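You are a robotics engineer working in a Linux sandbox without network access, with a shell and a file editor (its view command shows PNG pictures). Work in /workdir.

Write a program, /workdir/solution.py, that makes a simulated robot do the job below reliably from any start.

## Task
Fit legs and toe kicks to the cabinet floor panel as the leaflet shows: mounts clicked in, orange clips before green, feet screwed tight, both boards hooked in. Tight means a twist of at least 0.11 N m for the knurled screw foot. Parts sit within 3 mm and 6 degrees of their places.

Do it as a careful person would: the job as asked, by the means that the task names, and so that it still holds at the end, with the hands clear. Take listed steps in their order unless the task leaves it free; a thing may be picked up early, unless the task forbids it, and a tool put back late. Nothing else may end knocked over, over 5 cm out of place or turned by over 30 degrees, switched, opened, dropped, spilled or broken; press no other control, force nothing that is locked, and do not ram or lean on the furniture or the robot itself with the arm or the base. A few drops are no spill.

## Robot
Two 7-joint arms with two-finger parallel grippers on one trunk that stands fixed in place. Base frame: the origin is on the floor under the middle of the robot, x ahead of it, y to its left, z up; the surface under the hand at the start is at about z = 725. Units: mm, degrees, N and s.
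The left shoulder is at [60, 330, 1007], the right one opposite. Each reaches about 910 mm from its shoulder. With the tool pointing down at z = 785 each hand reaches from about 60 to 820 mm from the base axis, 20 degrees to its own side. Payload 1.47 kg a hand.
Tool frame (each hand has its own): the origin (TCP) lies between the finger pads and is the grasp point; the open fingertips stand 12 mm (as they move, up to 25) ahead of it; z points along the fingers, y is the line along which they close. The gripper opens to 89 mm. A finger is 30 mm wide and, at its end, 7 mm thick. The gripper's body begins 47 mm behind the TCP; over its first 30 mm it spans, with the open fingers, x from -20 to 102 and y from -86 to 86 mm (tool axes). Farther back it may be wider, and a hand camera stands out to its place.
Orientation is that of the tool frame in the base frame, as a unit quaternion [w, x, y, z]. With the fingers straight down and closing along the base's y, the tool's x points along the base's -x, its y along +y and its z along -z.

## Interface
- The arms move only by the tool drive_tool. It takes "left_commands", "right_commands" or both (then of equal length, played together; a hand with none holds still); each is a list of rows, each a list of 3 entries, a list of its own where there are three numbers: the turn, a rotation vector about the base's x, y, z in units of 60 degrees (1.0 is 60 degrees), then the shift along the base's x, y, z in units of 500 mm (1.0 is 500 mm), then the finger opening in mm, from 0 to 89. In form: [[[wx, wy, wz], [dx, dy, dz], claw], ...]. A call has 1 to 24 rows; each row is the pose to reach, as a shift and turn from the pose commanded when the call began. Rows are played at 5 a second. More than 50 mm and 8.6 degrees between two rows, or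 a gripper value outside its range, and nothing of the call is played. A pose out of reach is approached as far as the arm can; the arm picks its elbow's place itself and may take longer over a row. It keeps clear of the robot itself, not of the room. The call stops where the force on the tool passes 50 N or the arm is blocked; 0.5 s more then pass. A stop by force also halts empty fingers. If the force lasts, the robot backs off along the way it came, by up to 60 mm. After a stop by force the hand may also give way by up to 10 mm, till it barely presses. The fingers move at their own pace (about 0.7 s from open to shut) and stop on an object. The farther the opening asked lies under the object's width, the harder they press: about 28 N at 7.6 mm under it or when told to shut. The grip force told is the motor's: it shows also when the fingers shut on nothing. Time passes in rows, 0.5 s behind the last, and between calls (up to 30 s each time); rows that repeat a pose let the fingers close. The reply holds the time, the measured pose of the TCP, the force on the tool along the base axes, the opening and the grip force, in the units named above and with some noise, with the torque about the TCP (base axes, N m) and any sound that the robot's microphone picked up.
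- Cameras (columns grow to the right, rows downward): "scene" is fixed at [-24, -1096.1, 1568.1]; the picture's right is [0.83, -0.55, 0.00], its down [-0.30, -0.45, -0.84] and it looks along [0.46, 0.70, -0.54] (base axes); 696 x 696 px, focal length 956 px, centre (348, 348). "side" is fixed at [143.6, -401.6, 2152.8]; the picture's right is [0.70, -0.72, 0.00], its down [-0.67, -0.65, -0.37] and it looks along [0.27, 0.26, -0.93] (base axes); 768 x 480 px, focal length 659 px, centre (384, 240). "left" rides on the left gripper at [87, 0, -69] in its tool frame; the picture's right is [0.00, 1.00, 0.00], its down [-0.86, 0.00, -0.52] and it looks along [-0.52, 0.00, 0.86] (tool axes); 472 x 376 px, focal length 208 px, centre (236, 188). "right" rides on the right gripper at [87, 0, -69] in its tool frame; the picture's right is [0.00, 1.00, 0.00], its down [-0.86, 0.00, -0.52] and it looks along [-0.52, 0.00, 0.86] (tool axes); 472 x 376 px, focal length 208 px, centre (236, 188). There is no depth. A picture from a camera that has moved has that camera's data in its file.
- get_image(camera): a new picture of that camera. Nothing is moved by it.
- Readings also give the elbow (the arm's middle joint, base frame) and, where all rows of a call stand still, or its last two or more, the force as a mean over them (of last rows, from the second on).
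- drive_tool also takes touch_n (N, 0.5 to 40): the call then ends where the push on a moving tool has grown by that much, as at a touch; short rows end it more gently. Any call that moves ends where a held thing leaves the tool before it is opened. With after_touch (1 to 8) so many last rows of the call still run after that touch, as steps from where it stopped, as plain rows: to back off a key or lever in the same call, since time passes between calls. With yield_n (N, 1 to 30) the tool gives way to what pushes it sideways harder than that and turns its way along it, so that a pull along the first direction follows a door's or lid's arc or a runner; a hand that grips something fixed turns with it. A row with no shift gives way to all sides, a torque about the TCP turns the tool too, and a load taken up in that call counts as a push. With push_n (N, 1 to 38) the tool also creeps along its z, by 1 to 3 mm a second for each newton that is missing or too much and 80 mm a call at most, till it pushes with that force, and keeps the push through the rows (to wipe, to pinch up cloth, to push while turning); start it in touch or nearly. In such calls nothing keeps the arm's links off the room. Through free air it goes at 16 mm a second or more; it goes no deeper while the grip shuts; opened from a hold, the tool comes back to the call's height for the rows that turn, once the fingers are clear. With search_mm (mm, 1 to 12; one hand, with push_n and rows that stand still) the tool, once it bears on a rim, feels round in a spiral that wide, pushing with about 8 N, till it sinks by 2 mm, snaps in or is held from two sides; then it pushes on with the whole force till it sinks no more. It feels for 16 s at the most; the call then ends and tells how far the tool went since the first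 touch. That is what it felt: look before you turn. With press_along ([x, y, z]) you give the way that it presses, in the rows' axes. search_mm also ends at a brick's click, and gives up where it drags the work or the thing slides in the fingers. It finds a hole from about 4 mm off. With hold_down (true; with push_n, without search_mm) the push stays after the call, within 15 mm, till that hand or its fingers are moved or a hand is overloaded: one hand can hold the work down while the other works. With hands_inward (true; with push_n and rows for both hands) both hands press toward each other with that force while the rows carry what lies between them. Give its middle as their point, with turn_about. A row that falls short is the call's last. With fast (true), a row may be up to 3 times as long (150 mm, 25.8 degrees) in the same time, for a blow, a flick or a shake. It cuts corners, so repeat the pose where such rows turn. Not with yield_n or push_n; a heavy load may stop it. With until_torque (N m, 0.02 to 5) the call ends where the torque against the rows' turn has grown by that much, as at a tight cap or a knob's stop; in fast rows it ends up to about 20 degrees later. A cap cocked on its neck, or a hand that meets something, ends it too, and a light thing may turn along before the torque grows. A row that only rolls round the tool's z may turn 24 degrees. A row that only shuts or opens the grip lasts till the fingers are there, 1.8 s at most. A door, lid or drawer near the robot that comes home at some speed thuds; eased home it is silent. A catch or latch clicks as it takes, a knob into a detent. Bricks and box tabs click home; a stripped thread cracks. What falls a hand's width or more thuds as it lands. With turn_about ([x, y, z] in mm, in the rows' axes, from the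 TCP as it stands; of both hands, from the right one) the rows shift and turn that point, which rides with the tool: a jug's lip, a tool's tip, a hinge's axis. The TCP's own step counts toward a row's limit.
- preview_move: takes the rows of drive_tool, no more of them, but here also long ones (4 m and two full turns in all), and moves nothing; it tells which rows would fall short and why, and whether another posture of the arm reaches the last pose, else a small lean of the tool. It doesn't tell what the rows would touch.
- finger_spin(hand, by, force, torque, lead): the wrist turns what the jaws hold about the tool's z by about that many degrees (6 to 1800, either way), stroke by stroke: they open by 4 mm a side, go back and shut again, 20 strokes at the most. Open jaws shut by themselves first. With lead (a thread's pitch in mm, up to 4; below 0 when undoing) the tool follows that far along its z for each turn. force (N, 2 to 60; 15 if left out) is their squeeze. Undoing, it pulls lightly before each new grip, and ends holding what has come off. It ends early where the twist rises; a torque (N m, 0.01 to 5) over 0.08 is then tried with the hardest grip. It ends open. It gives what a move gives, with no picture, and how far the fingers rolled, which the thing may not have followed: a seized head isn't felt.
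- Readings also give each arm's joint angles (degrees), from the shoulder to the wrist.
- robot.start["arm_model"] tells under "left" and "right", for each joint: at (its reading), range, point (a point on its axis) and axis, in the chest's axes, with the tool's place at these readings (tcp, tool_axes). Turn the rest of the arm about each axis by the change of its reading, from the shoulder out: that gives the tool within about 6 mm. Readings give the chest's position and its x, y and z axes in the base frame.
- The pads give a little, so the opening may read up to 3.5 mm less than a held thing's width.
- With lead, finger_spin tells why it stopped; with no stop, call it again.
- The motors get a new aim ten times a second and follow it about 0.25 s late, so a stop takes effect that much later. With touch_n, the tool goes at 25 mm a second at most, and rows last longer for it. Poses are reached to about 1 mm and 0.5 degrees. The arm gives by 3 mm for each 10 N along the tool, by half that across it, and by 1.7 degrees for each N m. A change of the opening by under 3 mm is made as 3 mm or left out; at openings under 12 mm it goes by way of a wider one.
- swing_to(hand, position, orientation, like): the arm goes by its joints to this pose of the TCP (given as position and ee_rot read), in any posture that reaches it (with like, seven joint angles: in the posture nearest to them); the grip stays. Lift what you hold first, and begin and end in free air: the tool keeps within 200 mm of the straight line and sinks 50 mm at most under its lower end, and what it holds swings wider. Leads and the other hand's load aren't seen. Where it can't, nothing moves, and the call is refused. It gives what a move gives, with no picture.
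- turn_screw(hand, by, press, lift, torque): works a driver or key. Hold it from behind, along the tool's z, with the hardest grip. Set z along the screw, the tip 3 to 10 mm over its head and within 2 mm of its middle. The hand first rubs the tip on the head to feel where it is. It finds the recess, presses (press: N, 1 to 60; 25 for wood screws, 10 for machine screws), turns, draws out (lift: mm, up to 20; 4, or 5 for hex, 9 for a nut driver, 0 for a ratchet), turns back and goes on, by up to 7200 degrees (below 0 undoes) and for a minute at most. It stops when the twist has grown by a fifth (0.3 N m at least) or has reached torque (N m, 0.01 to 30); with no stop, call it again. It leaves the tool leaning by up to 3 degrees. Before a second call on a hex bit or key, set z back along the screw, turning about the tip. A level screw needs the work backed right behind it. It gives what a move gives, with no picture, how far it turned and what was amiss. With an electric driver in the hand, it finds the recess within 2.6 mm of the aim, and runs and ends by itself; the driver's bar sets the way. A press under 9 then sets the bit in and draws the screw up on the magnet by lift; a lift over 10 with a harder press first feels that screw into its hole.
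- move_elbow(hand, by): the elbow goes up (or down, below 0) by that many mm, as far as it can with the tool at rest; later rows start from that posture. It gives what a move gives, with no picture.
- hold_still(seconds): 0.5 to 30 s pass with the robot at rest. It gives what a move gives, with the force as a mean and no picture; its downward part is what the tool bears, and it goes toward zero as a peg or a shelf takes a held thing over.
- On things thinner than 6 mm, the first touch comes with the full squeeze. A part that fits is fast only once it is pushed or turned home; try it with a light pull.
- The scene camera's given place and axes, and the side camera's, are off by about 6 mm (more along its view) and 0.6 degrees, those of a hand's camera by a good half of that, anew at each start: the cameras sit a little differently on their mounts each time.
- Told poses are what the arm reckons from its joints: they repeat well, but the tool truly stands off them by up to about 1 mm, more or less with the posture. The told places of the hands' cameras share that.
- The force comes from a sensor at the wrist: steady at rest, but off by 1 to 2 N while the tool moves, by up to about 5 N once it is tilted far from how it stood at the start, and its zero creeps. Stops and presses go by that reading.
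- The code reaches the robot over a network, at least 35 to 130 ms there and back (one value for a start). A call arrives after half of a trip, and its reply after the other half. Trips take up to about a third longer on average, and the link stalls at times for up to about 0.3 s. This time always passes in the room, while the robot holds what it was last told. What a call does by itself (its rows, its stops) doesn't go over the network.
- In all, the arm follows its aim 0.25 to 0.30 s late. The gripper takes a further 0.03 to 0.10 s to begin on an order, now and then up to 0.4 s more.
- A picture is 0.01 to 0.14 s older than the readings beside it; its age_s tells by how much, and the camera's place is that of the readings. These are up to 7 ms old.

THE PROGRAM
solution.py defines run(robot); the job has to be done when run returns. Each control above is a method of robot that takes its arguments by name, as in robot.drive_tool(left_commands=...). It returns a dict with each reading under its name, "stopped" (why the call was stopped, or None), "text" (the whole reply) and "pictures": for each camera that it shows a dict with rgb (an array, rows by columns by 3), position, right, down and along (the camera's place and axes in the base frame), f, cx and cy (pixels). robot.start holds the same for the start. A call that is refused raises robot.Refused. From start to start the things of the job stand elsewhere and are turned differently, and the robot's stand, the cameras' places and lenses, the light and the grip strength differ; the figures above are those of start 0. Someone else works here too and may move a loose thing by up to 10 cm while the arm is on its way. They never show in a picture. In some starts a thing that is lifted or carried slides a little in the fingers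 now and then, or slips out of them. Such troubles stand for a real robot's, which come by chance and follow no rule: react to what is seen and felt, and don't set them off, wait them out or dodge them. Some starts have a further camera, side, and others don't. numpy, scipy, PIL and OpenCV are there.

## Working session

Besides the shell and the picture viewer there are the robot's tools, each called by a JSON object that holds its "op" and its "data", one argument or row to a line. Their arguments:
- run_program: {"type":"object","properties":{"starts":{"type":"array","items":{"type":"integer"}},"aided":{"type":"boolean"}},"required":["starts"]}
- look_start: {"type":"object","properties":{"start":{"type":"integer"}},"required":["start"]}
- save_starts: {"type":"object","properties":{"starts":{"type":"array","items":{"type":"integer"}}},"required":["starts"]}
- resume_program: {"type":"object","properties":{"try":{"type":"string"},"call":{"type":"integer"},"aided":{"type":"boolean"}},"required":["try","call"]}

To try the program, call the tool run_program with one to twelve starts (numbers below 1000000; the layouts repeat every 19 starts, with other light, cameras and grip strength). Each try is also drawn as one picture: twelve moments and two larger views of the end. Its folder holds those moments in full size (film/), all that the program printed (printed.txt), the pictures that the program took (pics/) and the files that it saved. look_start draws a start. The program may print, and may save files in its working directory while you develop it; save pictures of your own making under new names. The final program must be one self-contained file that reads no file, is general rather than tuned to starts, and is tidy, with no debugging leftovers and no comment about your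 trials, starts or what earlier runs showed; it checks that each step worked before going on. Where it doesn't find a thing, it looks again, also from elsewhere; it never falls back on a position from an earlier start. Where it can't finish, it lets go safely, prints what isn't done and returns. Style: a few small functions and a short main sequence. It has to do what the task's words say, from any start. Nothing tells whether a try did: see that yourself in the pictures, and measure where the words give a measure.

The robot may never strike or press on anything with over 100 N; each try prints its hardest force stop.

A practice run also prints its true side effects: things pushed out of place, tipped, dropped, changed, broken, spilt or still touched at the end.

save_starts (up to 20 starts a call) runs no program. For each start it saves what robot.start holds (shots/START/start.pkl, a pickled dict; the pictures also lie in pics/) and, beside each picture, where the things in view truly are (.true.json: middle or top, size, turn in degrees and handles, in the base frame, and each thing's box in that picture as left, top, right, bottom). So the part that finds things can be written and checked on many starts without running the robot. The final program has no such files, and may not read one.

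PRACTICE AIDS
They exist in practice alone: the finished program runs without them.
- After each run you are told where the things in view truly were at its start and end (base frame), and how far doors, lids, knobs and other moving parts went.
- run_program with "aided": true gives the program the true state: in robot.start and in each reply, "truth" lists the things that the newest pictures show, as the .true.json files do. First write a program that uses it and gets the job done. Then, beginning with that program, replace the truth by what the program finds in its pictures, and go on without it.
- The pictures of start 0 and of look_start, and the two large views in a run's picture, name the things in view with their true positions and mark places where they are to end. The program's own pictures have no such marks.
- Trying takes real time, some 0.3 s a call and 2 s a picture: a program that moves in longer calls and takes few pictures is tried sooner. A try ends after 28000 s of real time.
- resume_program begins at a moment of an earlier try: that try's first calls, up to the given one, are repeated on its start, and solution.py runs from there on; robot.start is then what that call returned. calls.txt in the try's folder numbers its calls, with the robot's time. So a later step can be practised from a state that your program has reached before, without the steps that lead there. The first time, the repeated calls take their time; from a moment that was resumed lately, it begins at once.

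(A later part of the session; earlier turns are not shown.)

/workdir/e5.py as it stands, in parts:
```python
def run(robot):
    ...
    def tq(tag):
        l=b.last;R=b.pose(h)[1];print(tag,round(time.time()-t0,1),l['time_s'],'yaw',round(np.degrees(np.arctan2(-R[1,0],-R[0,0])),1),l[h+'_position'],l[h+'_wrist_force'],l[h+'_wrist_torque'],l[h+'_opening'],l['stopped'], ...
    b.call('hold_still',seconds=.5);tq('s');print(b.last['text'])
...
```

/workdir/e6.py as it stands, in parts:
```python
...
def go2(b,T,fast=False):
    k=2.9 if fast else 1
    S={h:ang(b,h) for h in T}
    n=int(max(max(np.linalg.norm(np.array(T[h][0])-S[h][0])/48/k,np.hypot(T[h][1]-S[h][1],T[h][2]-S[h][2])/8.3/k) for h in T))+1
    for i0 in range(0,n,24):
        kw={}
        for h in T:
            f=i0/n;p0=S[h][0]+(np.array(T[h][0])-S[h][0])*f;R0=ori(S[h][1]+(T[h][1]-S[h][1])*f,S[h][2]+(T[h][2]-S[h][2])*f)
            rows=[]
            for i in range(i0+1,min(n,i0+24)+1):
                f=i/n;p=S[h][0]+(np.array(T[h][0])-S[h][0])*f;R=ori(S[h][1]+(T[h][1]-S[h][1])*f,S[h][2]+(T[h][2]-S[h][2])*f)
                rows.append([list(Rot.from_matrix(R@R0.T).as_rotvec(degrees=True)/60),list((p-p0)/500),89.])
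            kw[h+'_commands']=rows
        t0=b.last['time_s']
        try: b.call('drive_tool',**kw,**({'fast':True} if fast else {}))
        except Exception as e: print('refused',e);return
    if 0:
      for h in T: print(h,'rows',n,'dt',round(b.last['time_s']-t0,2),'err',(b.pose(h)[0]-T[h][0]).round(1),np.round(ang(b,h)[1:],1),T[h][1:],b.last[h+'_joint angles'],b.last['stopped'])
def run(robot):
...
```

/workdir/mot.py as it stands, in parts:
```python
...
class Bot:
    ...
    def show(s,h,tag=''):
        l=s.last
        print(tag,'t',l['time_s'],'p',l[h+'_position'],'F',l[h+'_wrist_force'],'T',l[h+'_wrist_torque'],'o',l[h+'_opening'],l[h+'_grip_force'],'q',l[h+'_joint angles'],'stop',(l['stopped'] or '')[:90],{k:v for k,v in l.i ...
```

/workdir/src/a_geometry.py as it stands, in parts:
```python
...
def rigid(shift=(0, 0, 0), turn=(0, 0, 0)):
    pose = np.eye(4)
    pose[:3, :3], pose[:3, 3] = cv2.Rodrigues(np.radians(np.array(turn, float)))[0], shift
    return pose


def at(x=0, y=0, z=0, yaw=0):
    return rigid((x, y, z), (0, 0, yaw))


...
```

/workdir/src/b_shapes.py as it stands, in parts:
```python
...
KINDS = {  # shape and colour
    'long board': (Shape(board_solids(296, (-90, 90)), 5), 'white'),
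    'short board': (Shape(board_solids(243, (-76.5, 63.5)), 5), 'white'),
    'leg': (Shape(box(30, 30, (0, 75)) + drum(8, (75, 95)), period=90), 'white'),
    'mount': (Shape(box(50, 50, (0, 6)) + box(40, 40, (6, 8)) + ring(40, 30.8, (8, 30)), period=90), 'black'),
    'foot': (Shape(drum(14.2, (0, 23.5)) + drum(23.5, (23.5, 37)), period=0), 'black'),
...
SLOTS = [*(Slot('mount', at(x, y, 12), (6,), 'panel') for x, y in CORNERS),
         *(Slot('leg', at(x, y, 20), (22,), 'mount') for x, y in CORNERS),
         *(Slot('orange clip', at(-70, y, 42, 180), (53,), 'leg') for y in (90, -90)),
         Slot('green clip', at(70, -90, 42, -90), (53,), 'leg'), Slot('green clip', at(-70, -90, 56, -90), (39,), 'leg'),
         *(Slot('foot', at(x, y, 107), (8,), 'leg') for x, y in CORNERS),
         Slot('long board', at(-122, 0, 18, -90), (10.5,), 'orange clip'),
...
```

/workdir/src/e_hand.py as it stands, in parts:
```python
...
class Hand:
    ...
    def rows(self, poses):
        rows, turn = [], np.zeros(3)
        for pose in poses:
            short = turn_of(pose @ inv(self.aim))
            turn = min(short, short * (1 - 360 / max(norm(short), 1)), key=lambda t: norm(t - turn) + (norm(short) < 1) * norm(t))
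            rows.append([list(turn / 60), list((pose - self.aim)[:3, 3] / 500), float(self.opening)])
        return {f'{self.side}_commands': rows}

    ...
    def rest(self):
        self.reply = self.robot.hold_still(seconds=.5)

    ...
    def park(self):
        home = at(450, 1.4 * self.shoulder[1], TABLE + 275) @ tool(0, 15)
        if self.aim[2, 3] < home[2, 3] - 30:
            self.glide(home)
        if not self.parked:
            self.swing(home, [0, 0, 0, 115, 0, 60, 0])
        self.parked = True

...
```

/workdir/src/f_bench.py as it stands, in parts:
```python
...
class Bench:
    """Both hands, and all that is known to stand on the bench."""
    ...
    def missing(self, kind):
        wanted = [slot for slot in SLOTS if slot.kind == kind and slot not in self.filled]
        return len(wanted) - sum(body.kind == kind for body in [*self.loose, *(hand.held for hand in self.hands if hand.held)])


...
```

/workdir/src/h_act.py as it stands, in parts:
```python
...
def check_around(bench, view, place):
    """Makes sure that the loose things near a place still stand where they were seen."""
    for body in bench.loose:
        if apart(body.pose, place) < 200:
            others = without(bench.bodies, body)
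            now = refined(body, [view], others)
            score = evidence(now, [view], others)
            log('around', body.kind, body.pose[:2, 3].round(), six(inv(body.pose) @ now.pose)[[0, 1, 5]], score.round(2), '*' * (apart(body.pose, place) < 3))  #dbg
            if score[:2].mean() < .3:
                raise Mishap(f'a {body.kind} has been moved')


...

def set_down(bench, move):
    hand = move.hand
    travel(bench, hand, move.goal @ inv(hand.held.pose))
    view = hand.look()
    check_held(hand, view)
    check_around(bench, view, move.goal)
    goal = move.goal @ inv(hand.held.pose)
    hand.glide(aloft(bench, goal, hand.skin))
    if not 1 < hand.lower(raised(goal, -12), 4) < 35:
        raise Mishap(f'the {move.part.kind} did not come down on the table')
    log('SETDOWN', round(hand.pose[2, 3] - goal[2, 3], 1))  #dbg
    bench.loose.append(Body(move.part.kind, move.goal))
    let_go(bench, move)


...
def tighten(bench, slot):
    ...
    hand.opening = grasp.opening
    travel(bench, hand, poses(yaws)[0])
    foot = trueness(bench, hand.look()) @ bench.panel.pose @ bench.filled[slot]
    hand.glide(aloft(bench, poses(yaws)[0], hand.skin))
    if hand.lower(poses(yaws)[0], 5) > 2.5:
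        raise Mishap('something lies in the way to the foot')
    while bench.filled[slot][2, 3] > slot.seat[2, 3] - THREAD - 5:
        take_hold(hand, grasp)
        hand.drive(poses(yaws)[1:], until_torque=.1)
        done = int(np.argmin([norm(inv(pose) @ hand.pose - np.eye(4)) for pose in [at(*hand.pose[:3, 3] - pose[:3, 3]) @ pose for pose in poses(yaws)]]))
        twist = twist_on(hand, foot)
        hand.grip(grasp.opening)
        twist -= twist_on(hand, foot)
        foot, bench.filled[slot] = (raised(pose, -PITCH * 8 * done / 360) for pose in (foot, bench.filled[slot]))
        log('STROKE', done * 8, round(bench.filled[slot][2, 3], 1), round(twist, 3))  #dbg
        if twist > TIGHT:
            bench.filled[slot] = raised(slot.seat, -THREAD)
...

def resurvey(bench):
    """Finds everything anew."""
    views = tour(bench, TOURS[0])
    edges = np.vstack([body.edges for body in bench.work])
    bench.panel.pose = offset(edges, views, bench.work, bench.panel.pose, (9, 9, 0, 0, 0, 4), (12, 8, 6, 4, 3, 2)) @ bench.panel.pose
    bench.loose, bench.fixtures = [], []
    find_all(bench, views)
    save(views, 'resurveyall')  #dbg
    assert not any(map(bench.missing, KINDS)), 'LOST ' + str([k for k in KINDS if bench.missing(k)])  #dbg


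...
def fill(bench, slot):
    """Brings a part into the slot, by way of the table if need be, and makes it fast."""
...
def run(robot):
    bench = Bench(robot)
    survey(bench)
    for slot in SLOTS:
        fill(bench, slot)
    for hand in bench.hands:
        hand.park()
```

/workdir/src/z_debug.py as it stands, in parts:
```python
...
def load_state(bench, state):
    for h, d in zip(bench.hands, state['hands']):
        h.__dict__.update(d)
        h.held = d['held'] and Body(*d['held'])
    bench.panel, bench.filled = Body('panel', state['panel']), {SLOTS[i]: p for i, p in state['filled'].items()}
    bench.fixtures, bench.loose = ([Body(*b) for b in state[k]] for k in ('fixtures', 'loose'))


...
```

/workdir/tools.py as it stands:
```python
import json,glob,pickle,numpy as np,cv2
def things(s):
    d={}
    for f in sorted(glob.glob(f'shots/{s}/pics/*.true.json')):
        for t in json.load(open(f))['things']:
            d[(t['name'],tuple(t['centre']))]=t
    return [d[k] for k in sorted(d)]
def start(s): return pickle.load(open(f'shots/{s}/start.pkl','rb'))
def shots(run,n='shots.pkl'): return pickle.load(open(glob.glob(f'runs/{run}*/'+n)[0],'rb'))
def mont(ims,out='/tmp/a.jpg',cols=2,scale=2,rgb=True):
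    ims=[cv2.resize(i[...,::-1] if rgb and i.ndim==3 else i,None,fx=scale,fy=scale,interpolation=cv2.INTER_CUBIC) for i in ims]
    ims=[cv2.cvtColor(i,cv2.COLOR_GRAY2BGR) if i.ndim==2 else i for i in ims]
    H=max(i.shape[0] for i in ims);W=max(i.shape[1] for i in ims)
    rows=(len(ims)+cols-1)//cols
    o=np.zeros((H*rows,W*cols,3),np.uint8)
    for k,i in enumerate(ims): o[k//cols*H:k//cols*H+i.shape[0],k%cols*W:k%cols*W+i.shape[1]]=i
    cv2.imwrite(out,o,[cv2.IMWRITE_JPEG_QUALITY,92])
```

{"op": "run_program", "data": {
  "starts": [65,66,67,68,69,70,71,72,73,74,75,76]
}}

```text
start 65: the program ran to its end; ended at 122 s after 66 calls; force stops 0; side effects: none; picture: runs/017_start65/film.png
truly, at the start (base frame, mm): square cabinet leg middle [748.0, 163.0, 772.0], turned -24.0 degrees; square cabinet leg middle [764.0, 281.0, 772.0], turned 135.0 degrees; square cabinet leg middle [760.0, -39.0, 772.0], turned -175.0 degrees; square cabinet leg middle [759.0, 222.0, 772.0], turned 39.0 degrees; orange kick clip middle [633.0, -259.0, 732.0], turned -114.0 degrees; orange kick clip middle [447.0, -384.0, 732.0], turned -174.0 degrees; green kick clip middle [702.0, -405.0, 732.0], turned -114.0 degrees; green kick clip middle [737.0, -265.0, 732.0], turned 21.0 degrees; long toe kick middle [550.0, 365.0, 779.0], turned 175.0 degrees; short toe kick middle [650.0, -513.0, 775.0], turned 22.0 degrees; black leg mount middle [486.0, 171.0, 740.0], turned -20.0 degrees; knurled screw foot middle [542.0, -318.0, 743.0], turned -101.0 degrees; black leg mount middle [513.0, 268.0, 740.0], turned -85.0 degrees; knurled screw foot middle [438.0, -295.0, 743.0], turned -13.0 degrees; black leg mount middle [600.0, 155.0, 740.0], turned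 108.0 degrees; knurled screw foot middle [414.0, -179.0, 743.0], turned -115.0 degrees
truly, at the end (base frame, mm): square cabinet leg middle [748.0, 163.0, 772.0], turned -24.0 degrees; square cabinet leg middle [764.0, 281.0, 772.0], turned 135.0 degrees; square cabinet leg middle [760.0, -39.0, 772.0], turned -175.0 degrees; square cabinet leg middle [759.0, 222.0, 772.0], turned 39.0 degrees; orange kick clip middle [633.0, -259.0, 732.0], turned -114.0 degrees; orange kick clip middle [447.0, -384.0, 732.0], turned -174.0 degrees; green kick clip middle [702.0, -405.0, 732.0], turned -114.0 degrees; green kick clip middle [737.0, -265.0, 732.0], turned 21.0 degrees; long toe kick middle [550.0, 365.0, 779.0], turned 175.0 degrees; short toe kick middle [650.0, -513.0, 775.0], turned 22.0 degrees; black leg mount middle [486.0, 171.0, 740.0], turned -20.0 degrees; knurled screw foot middle [542.0, -318.0, 743.0], turned -101.0 degrees; black leg mount middle [513.0, 268.0, 740.0], turned -85.0 degrees; knurled screw foot middle [438.0, -295.0, 743.0], turned -13.0 degrees; black leg mount middle [600.0, 155.0, 740.0], turned 108.0 degrees; knurled screw foot middle [414.0, -179.0, 743.0], turned -115.0 degrees
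TypeError: can't multiply sequence by non-int of type 'numpy.bool'

start 66: the program ran to its end; ended at 121 s after 66 calls; force stops 0; side effects: none; picture: runs/017_start66/film.png
truly, at the start (base frame, mm): square cabinet leg middle [708.0, 362.0, 772.0], turned -135.0 degrees; square cabinet leg middle [534.0, 214.0, 772.0], turned -2.0 degrees; square cabinet leg middle [757.0, 111.0, 772.0], turned -64.0 degrees; square cabinet leg middle [675.0, 209.0, 772.0], turned -32.0 degrees; orange kick clip middle [611.0, -327.0, 732.0], turned -176.0 degrees; orange kick clip middle [541.0, -325.0, 732.0], turned -4.0 degrees; green kick clip middle [754.0, -320.0, 732.0], turned -81.0 degrees; green kick clip middle [799.0, -434.0, 732.0], turned -115.0 degrees; long toe kick middle [646.0, 275.0, 779.0], turned -180.0 degrees; short toe kick middle [759.0, -505.0, 779.0], turned -1.0 degrees; black leg mount middle [461.0, 113.0, 740.0], turned 166.0 degrees; knurled screw foot middle [614.0, -612.0, 743.0], turned 120.0 degrees; black leg mount middle [471.0, 190.0, 740.0], turned 166.0 degrees; knurled screw foot middle [529.0, -449.0, 743.0], turned 74.0 degrees; black leg mount middle [578.0, 116.0, 740.0], turned -115.0 degrees; knurled screw foot middle [931.0, -318.0, 743.0], turned 47.0 degrees
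truly, at the end (base frame, mm): square cabinet leg middle [708.0, 362.0, 772.0], turned -135.0 degrees; square cabinet leg middle [534.0, 214.0, 772.0], turned -2.0 degrees; square cabinet leg middle [757.0, 111.0, 772.0], turned -64.0 degrees; square cabinet leg middle [675.0, 209.0, 772.0], turned -32.0 degrees; orange kick clip middle [611.0, -327.0, 732.0], turned -176.0 degrees; orange kick clip middle [541.0, -325.0, 732.0], turned -4.0 degrees; green kick clip middle [754.0, -320.0, 732.0], turned -81.0 degrees; green kick clip middle [799.0, -434.0, 732.0], turned -115.0 degrees; long toe kick middle [646.0, 275.0, 779.0], turned -180.0 degrees; short toe kick middle [759.0, -505.0, 779.0], turned -1.0 degrees; black leg mount middle [461.0, 113.0, 740.0], turned 166.0 degrees; knurled screw foot middle [614.0, -612.0, 743.0], turned 120.0 degrees; black leg mount middle [471.0, 190.0, 740.0], turned 166.0 degrees; knurled screw foot middle [529.0, -449.0, 743.0], turned 74.0 degrees; black leg mount middle [578.0, 116.0, 740.0], turned -115.0 degrees; knurled screw foot middle [931.0, -318.0, 743.0], turned 47.0 degrees
TypeError: can't multiply sequence by non-int of type 'numpy.bool'

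start 67: the program ran to its end; ended at 116 s after 65 calls; force stops 0; side effects: none; picture: runs/017_start67/film.png
truly, at the start (base frame, mm): square cabinet leg middle [769.0, -45.0, 772.0], turned -82.0 degrees; square cabinet leg middle [671.0, 198.0, 772.0], turned 78.0 degrees; square cabinet leg middle [527.0, 125.0, 772.0], turned 118.0 degrees; square cabinet leg middle [803.0, 159.0, 772.0], turned 39.0 degrees; orange kick clip middle [679.0, -332.0, 732.0], turned -98.0 degrees; orange kick clip middle [569.0, -582.0, 732.0], turned -84.0 degrees; green kick clip middle [743.0, -545.0, 732.0], turned -35.0 degrees; green kick clip middle [775.0, -457.0, 732.0], turned 102.0 degrees; long toe kick middle [546.0, 322.0, 779.0], turned -179.0 degrees; short toe kick middle [576.0, -470.0, 779.0], turned 1.0 degrees; black leg mount middle [451.0, 143.0, 740.0], turned -161.0 degrees; knurled screw foot middle [416.0, -104.0, 743.0], turned 96.0 degrees; black leg mount middle [434.0, 256.0, 740.0], turned 85.0 degrees; knurled screw foot middle [465.0, -358.0, 743.0], turned -168.0 degrees; black leg mount middle [638.0, 98.0, 740.0], turned 172.0 degrees; knurled screw foot middle [562.0, -371.0, 743.0], turned -1.0 degrees
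truly, at the end (base frame, mm): square cabinet leg middle [769.0, -45.0, 772.0], turned -82.0 degrees; square cabinet leg middle [671.0, 198.0, 772.0], turned 78.0 degrees; square cabinet leg middle [527.0, 125.0, 772.0], turned 118.0 degrees; square cabinet leg middle [803.0, 159.0, 772.0], turned 39.0 degrees; orange kick clip middle [679.0, -332.0, 732.0], turned -98.0 degrees; orange kick clip middle [569.0, -582.0, 732.0], turned -84.0 degrees; green kick clip middle [743.0, -545.0, 732.0], turned -35.0 degrees; green kick clip middle [775.0, -457.0, 732.0], turned 102.0 degrees; long toe kick middle [546.0, 322.0, 779.0], turned -179.0 degrees; short toe kick middle [576.0, -470.0, 779.0], turned 1.0 degrees; black leg mount middle [451.0, 143.0, 740.0], turned -161.0 degrees; knurled screw foot middle [416.0, -104.0, 743.0], turned 96.0 degrees; black leg mount middle [434.0, 256.0, 740.0], turned 85.0 degrees; knurled screw foot middle [465.0, -358.0, 743.0], turned -168.0 degrees; black leg mount middle [638.0, 98.0, 740.0], turned 172.0 degrees; knurled screw foot middle [562.0, -371.0, 743.0], turned -1.0 degrees
TypeError: can't multiply sequence by non-int of type 'numpy.bool'

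start 68: the program ran to its end; ended at 125 s after 66 calls; force stops 0; side effects: none; picture: runs/017_start68/film.png
truly, at the start (base frame, mm): square cabinet leg middle [706.0, 206.0, 772.0], turned 78.0 degrees; square cabinet leg middle [765.0, -16.0, 772.0], turned 68.0 degrees; square cabinet leg middle [789.0, 158.0, 772.0], turned -136.0 degrees; square cabinet leg middle [868.0, 177.0, 772.0], turned -29.0 degrees; orange kick clip middle [638.0, -239.0, 732.0], turned -82.0 degrees; orange kick clip middle [875.0, -411.0, 732.0], turned -30.0 degrees; green kick clip middle [734.0, -268.0, 732.0], turned 135.0 degrees; green kick clip middle [758.0, -351.0, 732.0], turned -92.0 degrees; long toe kick middle [674.0, 343.0, 779.0], turned 165.0 degrees; short toe kick middle [618.0, -438.0, 779.0], turned 14.0 degrees; black leg mount middle [450.0, 170.0, 740.0], turned -111.0 degrees; knurled screw foot middle [497.0, -258.0, 743.0], turned -148.0 degrees; black leg mount middle [441.0, 276.0, 740.0], turned -113.0 degrees; knurled screw foot middle [448.0, -374.0, 743.0], turned 84.0 degrees; black leg mount middle [625.0, 195.0, 740.0], turned 155.0 degrees; knurled screw foot middle [637.0, -344.0, 743.0], turned 101.0 degrees
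truly, at the end (base frame, mm): square cabinet leg middle [706.0, 206.0, 772.0], turned 78.0 degrees; square cabinet leg middle [765.0, -16.0, 772.0], turned 68.0 degrees; square cabinet leg middle [789.0, 158.0, 772.0], turned -136.0 degrees; square cabinet leg middle [868.0, 177.0, 772.0], turned -29.0 degrees; orange kick clip middle [638.0, -239.0, 732.0], turned -82.0 degrees; orange kick clip middle [875.0, -411.0, 732.0], turned -30.0 degrees; green kick clip middle [734.0, -268.0, 732.0], turned 135.0 degrees; green kick clip middle [758.0, -351.0, 732.0], turned -92.0 degrees; long toe kick middle [674.0, 343.0, 779.0], turned 165.0 degrees; short toe kick middle [618.0, -438.0, 779.0], turned 14.0 degrees; black leg mount middle [450.0, 170.0, 740.0], turned -111.0 degrees; knurled screw foot middle [497.0, -258.0, 743.0], turned -148.0 degrees; black leg mount middle [441.0, 276.0, 740.0], turned -113.0 degrees; knurled screw foot middle [448.0, -374.0, 743.0], turned 84.0 degrees; black leg mount middle [625.0, 195.0, 740.0], turned 155.0 degrees; knurled screw foot middle [637.0, -344.0, 743.0], turned 101.0 degrees
TypeError: can't multiply sequence by non-int of type 'numpy.bool'

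start 69: the program ran to its end; ended at 114 s after 66 calls; force stops 0; side effects: none; picture: runs/017_start69/film.png
truly, at the start (base frame, mm): square cabinet leg middle [813.0, 250.0, 772.0], turned 3.0 degrees; square cabinet leg middle [618.0, 248.0, 772.0], turned -113.0 degrees; square cabinet leg middle [502.0, 197.0, 772.0], turned -18.0 degrees; square cabinet leg middle [753.0, 2.0, 772.0], turned 78.0 degrees; orange kick clip middle [672.0, -258.0, 732.0], turned 55.0 degrees; orange kick clip middle [765.0, -110.0, 732.0], turned 176.0 degrees; green kick clip middle [561.0, -561.0, 732.0], turned -78.0 degrees; green kick clip middle [760.0, -316.0, 732.0], turned -91.0 degrees; long toe kick middle [710.0, 307.0, 775.0], turned 0.0 degrees; short toe kick middle [628.0, -414.0, 779.0], turned 5.0 degrees; black leg mount middle [469.0, 370.0, 740.0], turned 69.0 degrees; knurled screw foot middle [439.0, -282.0, 743.0], turned 79.0 degrees; black leg mount middle [568.0, 410.0, 740.0], turned -104.0 degrees; knurled screw foot middle [452.0, -425.0, 743.0], turned -48.0 degrees; black leg mount middle [700.0, 240.0, 740.0], turned 0.0 degrees; knurled screw foot middle [649.0, -339.0, 743.0], turned 103.0 degrees
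truly, at the end (base frame, mm): square cabinet leg middle [813.0, 250.0, 772.0], turned 3.0 degrees; square cabinet leg middle [618.0, 248.0, 772.0], turned -113.0 degrees; square cabinet leg middle [502.0, 197.0, 772.0], turned -18.0 degrees; square cabinet leg middle [753.0, 2.0, 772.0], turned 78.0 degrees; orange kick clip middle [672.0, -258.0, 732.0], turned 55.0 degrees; orange kick clip middle [765.0, -110.0, 732.0], turned 176.0 degrees; green kick clip middle [561.0, -561.0, 732.0], turned -78.0 degrees; green kick clip middle [760.0, -316.0, 732.0], turned -91.0 degrees; long toe kick middle [710.0, 307.0, 775.0], turned 0.0 degrees; short toe kick middle [628.0, -414.0, 779.0], turned 5.0 degrees; black leg mount middle [469.0, 370.0, 740.0], turned 69.0 degrees; knurled screw foot middle [439.0, -282.0, 743.0], turned 79.0 degrees; black leg mount middle [568.0, 410.0, 740.0], turned -104.0 degrees; knurled screw foot middle [452.0, -425.0, 743.0], turned -48.0 degrees; black leg mount middle [700.0, 240.0, 740.0], turned 0.0 degrees; knurled screw foot middle [649.0, -339.0, 743.0], turned 103.0 degrees
TypeError: can't multiply sequence by non-int of type 'numpy.bool'

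start 70: the program ran to its end; ended at 120 s after 66 calls; force stops 0; side effects: none; picture: runs/017_start70/film.png
truly, at the start (base frame, mm): square cabinet leg middle [922.0, 261.0, 772.0], turned 95.0 degrees; square cabinet leg middle [779.0, 227.0, 772.0], turned 28.0 degrees; square cabinet leg middle [546.0, 318.0, 772.0], turned -39.0 degrees; square cabinet leg middle [652.0, 308.0, 772.0], turned -97.0 degrees; orange kick clip middle [656.0, -223.0, 732.0], turned -85.0 degrees; orange kick clip middle [497.0, -445.0, 732.0], turned 100.0 degrees; green kick clip middle [694.0, -298.0, 732.0], turned 72.0 degrees; green kick clip middle [794.0, -292.0, 732.0], turned -94.0 degrees; long toe kick middle [640.0, 377.0, 779.0], turned -180.0 degrees; short toe kick middle [647.0, -377.0, 779.0], turned 0.0 degrees; black leg mount middle [463.0, 73.0, 740.0], turned -168.0 degrees; knurled screw foot middle [461.0, -122.0, 743.0], turned 91.0 degrees; black leg mount middle [472.0, 302.0, 740.0], turned -19.0 degrees; knurled screw foot middle [620.0, -487.0, 743.0], turned -114.0 degrees; black leg mount middle [576.0, 249.0, 740.0], turned -85.0 degrees; knurled screw foot middle [467.0, -269.0, 743.0], turned -23.0 degrees
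truly, at the end (base frame, mm): square cabinet leg middle [922.0, 261.0, 772.0], turned 95.0 degrees; square cabinet leg middle [779.0, 227.0, 772.0], turned 28.0 degrees; square cabinet leg middle [546.0, 318.0, 772.0], turned -39.0 degrees; square cabinet leg middle [652.0, 308.0, 772.0], turned -97.0 degrees; orange kick clip middle [656.0, -223.0, 732.0], turned -85.0 degrees; orange kick clip middle [497.0, -445.0, 732.0], turned 100.0 degrees; green kick clip middle [694.0, -298.0, 732.0], turned 72.0 degrees; green kick clip middle [794.0, -292.0, 732.0], turned -94.0 degrees; long toe kick middle [640.0, 377.0, 779.0], turned -180.0 degrees; short toe kick middle [647.0, -377.0, 779.0], turned 0.0 degrees; black leg mount middle [463.0, 73.0, 740.0], turned -168.0 degrees; knurled screw foot middle [461.0, -122.0, 743.0], turned 91.0 degrees; black leg mount middle [472.0, 302.0, 740.0], turned -19.0 degrees; knurled screw foot middle [620.0, -487.0, 743.0], turned -114.0 degrees; black leg mount middle [576.0, 249.0, 740.0], turned -85.0 degrees; knurled screw foot middle [467.0, -269.0, 743.0], turned -23.0 degrees
TypeError: can't multiply sequence by non-int of type 'numpy.bool'

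start 71: the program ran to its end; ended at 114 s after 65 calls; force stops 0; side effects: none; picture: runs/017_start71/film.png
truly, at the start (base frame, mm): square cabinet leg middle [458.0, 178.0, 772.0], turned -86.0 degrees; square cabinet leg middle [724.0, 205.0, 772.0], turned -24.0 degrees; square cabinet leg middle [768.0, 70.0, 772.0], turned -173.0 degrees; square cabinet leg middle [804.0, 197.0, 772.0], turned -72.0 degrees; orange kick clip middle [702.0, -558.0, 732.0], turned 127.0 degrees; orange kick clip middle [811.0, -422.0, 732.0], turned 102.0 degrees; green kick clip middle [756.0, -306.0, 732.0], turned -100.0 degrees; green kick clip middle [670.0, -304.0, 732.0], turned -101.0 degrees; long toe kick middle [555.0, 355.0, 775.0], turned 175.0 degrees; short toe kick middle [599.0, -475.0, 779.0], turned -2.0 degrees; black leg mount middle [422.0, 101.0, 740.0], turned 117.0 degrees; knurled screw foot middle [483.0, -318.0, 743.0], turned -121.0 degrees; black leg mount middle [460.0, 284.0, 740.0], turned 180.0 degrees; knurled screw foot middle [488.0, -406.0, 743.0], turned -20.0 degrees; black leg mount middle [515.0, 103.0, 740.0], turned -119.0 degrees; knurled screw foot middle [680.0, -399.0, 743.0], turned 153.0 degrees
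truly, at the end (base frame, mm): square cabinet leg middle [458.0, 178.0, 772.0], turned -86.0 degrees; square cabinet leg middle [724.0, 205.0, 772.0], turned -24.0 degrees; square cabinet leg middle [768.0, 70.0, 772.0], turned -173.0 degrees; square cabinet leg middle [804.0, 197.0, 772.0], turned -72.0 degrees; orange kick clip middle [702.0, -558.0, 732.0], turned 127.0 degrees; orange kick clip middle [811.0, -422.0, 732.0], turned 102.0 degrees; green kick clip middle [756.0, -306.0, 732.0], turned -100.0 degrees; green kick clip middle [670.0, -304.0, 732.0], turned -101.0 degrees; long toe kick middle [555.0, 355.0, 775.0], turned 175.0 degrees; short toe kick middle [599.0, -475.0, 779.0], turned -2.0 degrees; black leg mount middle [422.0, 101.0, 740.0], turned 117.0 degrees; knurled screw foot middle [483.0, -318.0, 743.0], turned -121.0 degrees; black leg mount middle [460.0, 284.0, 740.0], turned 180.0 degrees; knurled screw foot middle [488.0, -406.0, 743.0], turned -20.0 degrees; black leg mount middle [515.0, 103.0, 740.0], turned -119.0 degrees; knurled screw foot middle [680.0, -399.0, 743.0], turned 153.0 degrees
TypeError: can't multiply sequence by non-int of type 'numpy.bool'

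start 72: the program ran to its end; ended at 117 s after 66 calls; force stops 0; side effects: none; picture: runs/017_start72/film.png
truly, at the start (base frame, mm): square cabinet leg middle [568.0, 127.0, 772.0], turned -59.0 degrees; square cabinet leg middle [773.0, 23.0, 772.0], turned -128.0 degrees; square cabinet leg middle [637.0, 106.0, 772.0], turned -79.0 degrees; square cabinet leg middle [736.0, 203.0, 772.0], turned -129.0 degrees; orange kick clip middle [645.0, -304.0, 732.0], turned -118.0 degrees; orange kick clip middle [627.0, -400.0, 732.0], turned -100.0 degrees; green kick clip middle [767.0, -214.0, 732.0], turned 170.0 degrees; green kick clip middle [769.0, -395.0, 732.0], turned 107.0 degrees; long toe kick middle [682.0, 279.0, 779.0], turned -180.0 degrees; short toe kick middle [754.0, -481.0, 775.0], turned 171.0 degrees; black leg mount middle [448.0, 104.0, 740.0], turned -161.0 degrees; knurled screw foot middle [474.0, -315.0, 743.0], turned 74.0 degrees; black leg mount middle [473.0, 252.0, 740.0], turned -78.0 degrees; knurled screw foot middle [464.0, -403.0, 743.0], turned -13.0 degrees; black leg mount middle [733.0, 95.0, 740.0], turned 90.0 degrees; knurled screw foot middle [546.0, -335.0, 743.0], turned -95.0 degrees
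truly, at the end (base frame, mm): square cabinet leg middle [568.0, 127.0, 772.0], turned -59.0 degrees; square cabinet leg middle [773.0, 23.0, 772.0], turned -128.0 degrees; square cabinet leg middle [637.0, 106.0, 772.0], turned -79.0 degrees; square cabinet leg middle [736.0, 203.0, 772.0], turned -129.0 degrees; orange kick clip middle [645.0, -304.0, 732.0], turned -118.0 degrees; orange kick clip middle [627.0, -400.0, 732.0], turned -100.0 degrees; green kick clip middle [767.0, -214.0, 732.0], turned 170.0 degrees; green kick clip middle [769.0, -395.0, 732.0], turned 107.0 degrees; long toe kick middle [682.0, 279.0, 779.0], turned -180.0 degrees; short toe kick middle [754.0, -481.0, 775.0], turned 171.0 degrees; black leg mount middle [448.0, 104.0, 740.0], turned -161.0 degrees; knurled screw foot middle [474.0, -315.0, 743.0], turned 74.0 degrees; black leg mount middle [473.0, 252.0, 740.0], turned -78.0 degrees; knurled screw foot middle [464.0, -403.0, 743.0], turned -13.0 degrees; black leg mount middle [733.0, 95.0, 740.0], turned 90.0 degrees; knurled screw foot middle [546.0, -335.0, 743.0], turned -95.0 degrees
TypeError: can't multiply sequence by non-int of type 'numpy.bool'

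start 73: the program ran to its end; ended at 115 s after 65 calls; force stops 0; side effects: none; picture: runs/017_start73/film.png
truly, at the start (base frame, mm): square cabinet leg middle [426.0, -157.0, 772.0], turned -143.0 degrees; square cabinet leg middle [839.0, 244.0, 772.0], turned 158.0 degrees; square cabinet leg middle [656.0, 339.0, 772.0], turned -129.0 degrees; square cabinet leg middle [549.0, 363.0, 772.0], turned -2.0 degrees; orange kick clip middle [644.0, -314.0, 732.0], turned -90.0 degrees; orange kick clip middle [452.0, -307.0, 732.0], turned -155.0 degrees; green kick clip middle [738.0, -315.0, 732.0], turned -90.0 degrees; green kick clip middle [758.0, -201.0, 732.0], turned 177.0 degrees; long toe kick middle [566.0, 272.0, 779.0], turned -179.0 degrees; short toe kick middle [739.0, -478.0, 775.0], turned -106.0 degrees; black leg mount middle [664.0, 153.0, 740.0], turned -25.0 degrees; knurled screw foot middle [640.0, -394.0, 743.0], turned 17.0 degrees; black leg mount middle [467.0, 155.0, 740.0], turned 19.0 degrees; knurled screw foot middle [481.0, -417.0, 743.0], turned 100.0 degrees; black leg mount middle [569.0, 124.0, 740.0], turned -180.0 degrees; knurled screw foot middle [534.0, -296.0, 743.0], turned -162.0 degrees
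truly, at the end (base frame, mm): square cabinet leg middle [426.0, -157.0, 772.0], turned -143.0 degrees; square cabinet leg middle [839.0, 244.0, 772.0], turned 158.0 degrees; square cabinet leg middle [656.0, 339.0, 772.0], turned -129.0 degrees; square cabinet leg middle [549.0, 363.0, 772.0], turned -2.0 degrees; orange kick clip middle [644.0, -314.0, 732.0], turned -90.0 degrees; orange kick clip middle [452.0, -307.0, 732.0], turned -155.0 degrees; green kick clip middle [738.0, -315.0, 732.0], turned -90.0 degrees; green kick clip middle [758.0, -201.0, 732.0], turned 177.0 degrees; long toe kick middle [566.0, 272.0, 779.0], turned -179.0 degrees; short toe kick middle [739.0, -478.0, 775.0], turned -106.0 degrees; black leg mount middle [664.0, 153.0, 740.0], turned -25.0 degrees; knurled screw foot middle [640.0, -394.0, 743.0], turned 17.0 degrees; black leg mount middle [467.0, 155.0, 740.0], turned 19.0 degrees; knurled screw foot middle [481.0, -417.0, 743.0], turned 100.0 degrees; black leg mount middle [569.0, 124.0, 740.0], turned -180.0 degrees; knurled screw foot middle [534.0, -296.0, 743.0], turned -162.0 degrees
TypeError: can't multiply sequence by non-int of type 'numpy.bool'

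start 74: the program ran to its end; ended at 122 s after 67 calls; force stops 0; side effects: none; picture: runs/017_start74/film.png
truly, at the start (base frame, mm): square cabinet leg middle [583.0, 171.0, 772.0], turned 27.0 degrees; square cabinet leg middle [732.0, 240.0, 772.0], turned 157.0 degrees; square cabinet leg middle [765.0, 142.0, 772.0], turned 86.0 degrees; square cabinet leg middle [763.0, 341.0, 772.0], turned -104.0 degrees; orange kick clip middle [680.0, -415.0, 732.0], turned -92.0 degrees; orange kick clip middle [649.0, -256.0, 732.0], turned -67.0 degrees; green kick clip middle [750.0, -251.0, 732.0], turned -113.0 degrees; green kick clip middle [790.0, -427.0, 732.0], turned -148.0 degrees; long toe kick middle [547.0, 415.0, 775.0], turned 175.0 degrees; short toe kick middle [583.0, -523.0, 775.0], turned -8.0 degrees; black leg mount middle [447.0, 163.0, 740.0], turned 20.0 degrees; knurled screw foot middle [420.0, -259.0, 743.0], turned -84.0 degrees; black leg mount middle [447.0, 242.0, 740.0], turned -172.0 degrees; knurled screw foot middle [445.0, -394.0, 743.0], turned -24.0 degrees; black leg mount middle [680.0, 153.0, 740.0], turned 154.0 degrees; knurled screw foot middle [546.0, -313.0, 743.0], turned -91.0 degrees
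truly, at the end (base frame, mm): square cabinet leg middle [583.0, 171.0, 772.0], turned 27.0 degrees; square cabinet leg middle [732.0, 240.0, 772.0], turned 157.0 degrees; square cabinet leg middle [765.0, 142.0, 772.0], turned 86.0 degrees; square cabinet leg middle [763.0, 341.0, 772.0], turned -104.0 degrees; orange kick clip middle [680.0, -415.0, 732.0], turned -92.0 degrees; orange kick clip middle [649.0, -256.0, 732.0], turned -67.0 degrees; green kick clip middle [750.0, -251.0, 732.0], turned -113.0 degrees; green kick clip middle [790.0, -427.0, 732.0], turned -148.0 degrees; long toe kick middle [547.0, 415.0, 775.0], turned 175.0 degrees; short toe kick middle [583.0, -523.0, 775.0], turned -8.0 degrees; black leg mount middle [447.0, 163.0, 740.0], turned 20.0 degrees; knurled screw foot middle [420.0, -259.0, 743.0], turned -84.0 degrees; black leg mount middle [447.0, 242.0, 740.0], turned -172.0 degrees; knurled screw foot middle [445.0, -394.0, 743.0], turned -24.0 degrees; black leg mount middle [680.0, 153.0, 740.0], turned 154.0 degrees; knurled screw foot middle [546.0, -313.0, 743.0], turned -91.0 degrees
TypeError: can't multiply sequence by non-int of type 'numpy.bool'

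start 75: the program ran to its end; ended at 128 s after 66 calls; force stops 0; side effects: none; picture: runs/017_start75/film.png
truly, at the start (base frame, mm): square cabinet leg middle [714.0, 192.0, 772.0], turned 145.0 degrees; square cabinet leg middle [468.0, 109.0, 772.0], turned 116.0 degrees; square cabinet leg middle [683.0, 332.0, 772.0], turned -171.0 degrees; square cabinet leg middle [779.0, 278.0, 772.0], turned -30.0 degrees; orange kick clip middle [569.0, -610.0, 732.0], turned 48.0 degrees; orange kick clip middle [693.0, -414.0, 732.0], turned 122.0 degrees; green kick clip middle [716.0, -309.0, 732.0], turned -1.0 degrees; green kick clip middle [876.0, -399.0, 732.0], turned 53.0 degrees; long toe kick middle [577.0, 272.0, 779.0], turned -179.0 degrees; short toe kick middle [598.0, -480.0, 779.0], turned 1.0 degrees; black leg mount middle [416.0, -44.0, 740.0], turned -164.0 degrees; knurled screw foot middle [428.0, -303.0, 743.0], turned -177.0 degrees; black leg mount middle [433.0, 193.0, 740.0], turned -88.0 degrees; knurled screw foot middle [461.0, -400.0, 743.0], turned 122.0 degrees; black leg mount middle [639.0, 172.0, 740.0], turned -18.0 degrees; knurled screw foot middle [500.0, -295.0, 743.0], turned -87.0 degrees
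truly, at the end (base frame, mm): square cabinet leg middle [714.0, 192.0, 772.0], turned 145.0 degrees; square cabinet leg middle [468.0, 109.0, 772.0], turned 116.0 degrees; square cabinet leg middle [683.0, 332.0, 772.0], turned -171.0 degrees; square cabinet leg middle [779.0, 278.0, 772.0], turned -30.0 degrees; orange kick clip middle [569.0, -610.0, 732.0], turned 48.0 degrees; orange kick clip middle [693.0, -414.0, 732.0], turned 122.0 degrees; green kick clip middle [716.0, -309.0, 732.0], turned -1.0 degrees; green kick clip middle [876.0, -399.0, 732.0], turned 53.0 degrees; long toe kick middle [577.0, 272.0, 779.0], turned -179.0 degrees; short toe kick middle [598.0, -480.0, 779.0], turned 1.0 degrees; black leg mount middle [416.0, -44.0, 740.0], turned -164.0 degrees; knurled screw foot middle [428.0, -303.0, 743.0], turned -177.0 degrees; black leg mount middle [433.0, 193.0, 740.0], turned -88.0 degrees; black leg mount middle [639.0, 172.0, 740.0], turned -18.0 degrees; knurled screw foot middle [500.0, -295.0, 743.0], turned -87.0 degrees; black leg mount middle [558.0, 105.0, 740.0], turned -103.0 degrees
TypeError: can't multiply sequence by non-int of type 'numpy.bool'

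start 76: the program ran to its end; ended at 124 s after 66 calls; force stops 0; side effects: none; picture: runs/017_start76/film.png
truly, at the start (base frame, mm): square cabinet leg middle [727.0, 229.0, 772.0], turned 150.0 degrees; square cabinet leg middle [503.0, 386.0, 772.0], turned -172.0 degrees; square cabinet leg middle [711.0, 158.0, 772.0], turned 152.0 degrees; square cabinet leg middle [565.0, 416.0, 772.0], turned 135.0 degrees; orange kick clip middle [440.0, -322.0, 732.0], turned -39.0 degrees; orange kick clip middle [762.0, -151.0, 732.0], turned 0.0 degrees; green kick clip middle [662.0, -524.0, 732.0], turned -114.0 degrees; green kick clip middle [825.0, -358.0, 732.0], turned -117.0 degrees; long toe kick middle [582.0, 324.0, 779.0], turned 179.0 degrees; short toe kick middle [639.0, -416.0, 779.0], turned -1.0 degrees; black leg mount middle [468.0, 143.0, 740.0], turned -180.0 degrees; knurled screw foot middle [434.0, -450.0, 743.0], turned -24.0 degrees; black leg mount middle [443.0, 253.0, 740.0], turned 177.0 degrees; knurled screw foot middle [560.0, -500.0, 743.0], turned 175.0 degrees; black leg mount middle [539.0, 152.0, 740.0], turned -90.0 degrees; knurled screw foot middle [665.0, -268.0, 743.0], turned -106.0 degrees
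truly, at the end (base frame, mm): square cabinet leg middle [727.0, 229.0, 772.0], turned 150.0 degrees; square cabinet leg middle [503.0, 386.0, 772.0], turned -172.0 degrees; square cabinet leg middle [711.0, 158.0, 772.0], turned 152.0 degrees; square cabinet leg middle [565.0, 416.0, 772.0], turned 135.0 degrees; orange kick clip middle [440.0, -322.0, 732.0], turned -39.0 degrees; orange kick clip middle [762.0, -151.0, 732.0], turned 0.0 degrees; green kick clip middle [662.0, -524.0, 732.0], turned -114.0 degrees; green kick clip middle [825.0, -358.0, 732.0], turned -117.0 degrees; long toe kick middle [582.0, 324.0, 779.0], turned 179.0 degrees; short toe kick middle [639.0, -416.0, 779.0], turned -1.0 degrees; black leg mount middle [468.0, 143.0, 740.0], turned -180.0 degrees; knurled screw foot middle [434.0, -450.0, 743.0], turned -24.0 degrees; black leg mount middle [443.0, 253.0, 740.0], turned 177.0 degrees; knurled screw foot middle [560.0, -500.0, 743.0], turned 175.0 degrees; black leg mount middle [539.0, 152.0, 740.0], turned -90.0 degrees; knurled screw foot middle [665.0, -268.0, 743.0], turned -106.0 degrees
TypeError: can't multiply sequence by non-int of type 'numpy.bool'
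```

```bash
cd /workdir && sed -i "s/'\*' \* (apart(body.pose, place) < 3))/'*' * int(apart(body.pose, place) < 3))/" src/h_act.py && cat > mock.py <<'E'
from dev import *
import traceback
class Mock:
    """Ideal arms, blank pictures; checks the row limits."""
    Refused=type('Refused',(Exception,),{})
    def __init__(s):
        s.start=start(0);s.cmd={};s.open={'left':88,'right':88};s.twist=0;s.turned=0;s.n=0;s.t=0;s.width=40
    def reply(s,**k):
        s.n+=1;r=dict(stopped=None,text='',time_s=s.t,pictures={})
        for h,P in s.cmd.items():
            r.update({h+'_position':list(P[:3,3]),h+'_ee_rot':list(np.roll(Rotation.from_matrix(P[:3,:3]).as_quat(),1)),h+'_opening':s.open[h],h+'_wrist_force':[0,0,0.],h+'_wrist_torque':[0,0,s.twist if s.open[h]<50 else 0.],h+'_joint angles':[0.]*7,h+'_grip_force':28})
        return r|k
    def hold_still(s,seconds): s.t+=seconds+.5;return s.reply()
    def preview_move(s,**k):
        rows=next(iter(k.values()));assert 1<=len(rows)<=24,len(rows);json.dumps(k);return s.reply()
    def swing_to(s,hand,position,orientation,like):
        P=at(*position);P[:3,:3]=Rotation.from_quat(np.roll(orientation,-1)).as_matrix();s.cmd[hand]=P;s.t+=1;return s.reply()
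    def get_image(s,camera):
        C=s.cmd[camera]@rigid((87,0,-69))@np.array([[0,-.857,-.515,0],[1,0,0,0],[0,-.515,.857,0],[0,0,0,1]])
        return s.reply(pictures={camera:dict(rgb=np.full((376,472,3),120,'u1'),position=C[:3,3],right=C[:3,0],down=C[:3,1],along=C[:3,2],f=208,cx=236,cy=188)})
    def drive_tool(s,**k):
        json.dumps(k);more={}
        for h in('left','right'):
            rows=k.get(h+'_commands')
            if not rows: continue
            assert len(rows)<=24;f=3 if k.get('fast') else 1;w0=np.zeros(3);d0=np.zeros(3);P0=s.cmd[h]
            for w,d,o in rows:
                w,d=np.array(w)*60,np.array(d)*500
                assert norm(d-d0)<=50*f and norm(w-w0)<=8.6*f and 0<=o<=89,(norm(d-d0),norm(w-w0),o)
                w0,d0=w,d
            P=rigid(turn=w)@P0;P[:3,3]=P0[:3,3]+d;s.t+=.2*len(rows)+.7
            if 'touch_n' in k and sys._getframe(3).f_code.co_name=='set_down': P[2,3]+=12*(len(rows)<24 or P[2,3]<770)
            s.cmd[h]=P;s.open[h]=o if o>0 else s.width
            if 'push_n' in k: more['heard']='snap'
            if 'until_torque' in k:
                s.turned+=norm(w);s.twist=0
                if s.turned>2160: s.turned=0;s.twist=.18;more['stopped']='torque'
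        return s.reply(**more)
def go(run):
    R=Mock();b=Bench(R);load_state(b,pickle.load(open(sorted(glob.glob(run+'/state*'))[0],'rb')))
    for h in b.hands: R.cmd[h.side]=h.aim.copy()
    for h in b.hands: h.rest()
    o=[run[-2:],'L%d'%(int(run.split('start')[1])%19),str([k for k in KINDS if b.missing(k)] or '')]
    def lg(*a):
        if a[0]=='MOVE': R.width=a[6];o.append(f'{a[4][0].upper()}{a[5]}'+('>' if a[7] is None else '')+(f'({a[8]:.0f})' if a[8]>6 else ''))
        if a[0]=='SWEEP': R.width=49;o.append(f'[{a[1][0]}{a[2]}:{a[3]-a[4]}]')
        if a[0]=='MISHAP': o.append(f'!{a[1]}')
    G=globals();G['log']=lg;G['resurvey']=lambda *a:None
    try:
        for slot in SLOTS: fill(b,slot)
        for h in b.hands: h.park()
    except Exception: o.append(traceback.format_exc()[-700:])
    print(*o,R.n,round(R.t))
ev=evidence
def evidence(*a): ev(*a);return np.ones(3)
def print_(*a):pass
for r in sys.argv[1:]: go(r)
E
python3 mock.py runs/017_start76
```

```text
! a mount has been moved 0
76 L0  Traceback (most recent call last):
  File "/workdir/mock.py", line 50, in go
    for slot in SLOTS: fill(b,slot)
                       ~~~~^^^^^^^^
  File "/workdir/src/h_act.py", line 251, in fill
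    recover(bench, move)
    ~~~~~~~^^^^^^^^^^^^^
  File "/workdir/src/h_act.py", line 240, in recover
    resurvey(bench)
    ~~~~~~~~^^^^^^^
  File "/workdir/src/h_act.py", line 228, in resurvey
    assert not any(map(bench.missing, KINDS)), 'LOST ' + str([k for k in KINDS if bench.missing(k)])  #dbg
           ^^^^^^^^^^^^^^^^^^^^^^^^^^^^^^^^^^
AssertionError: LOST ['long board', 'short board', 'leg', 'mount', 'foot', 'orange clip', 'green clip']
 115 110
```

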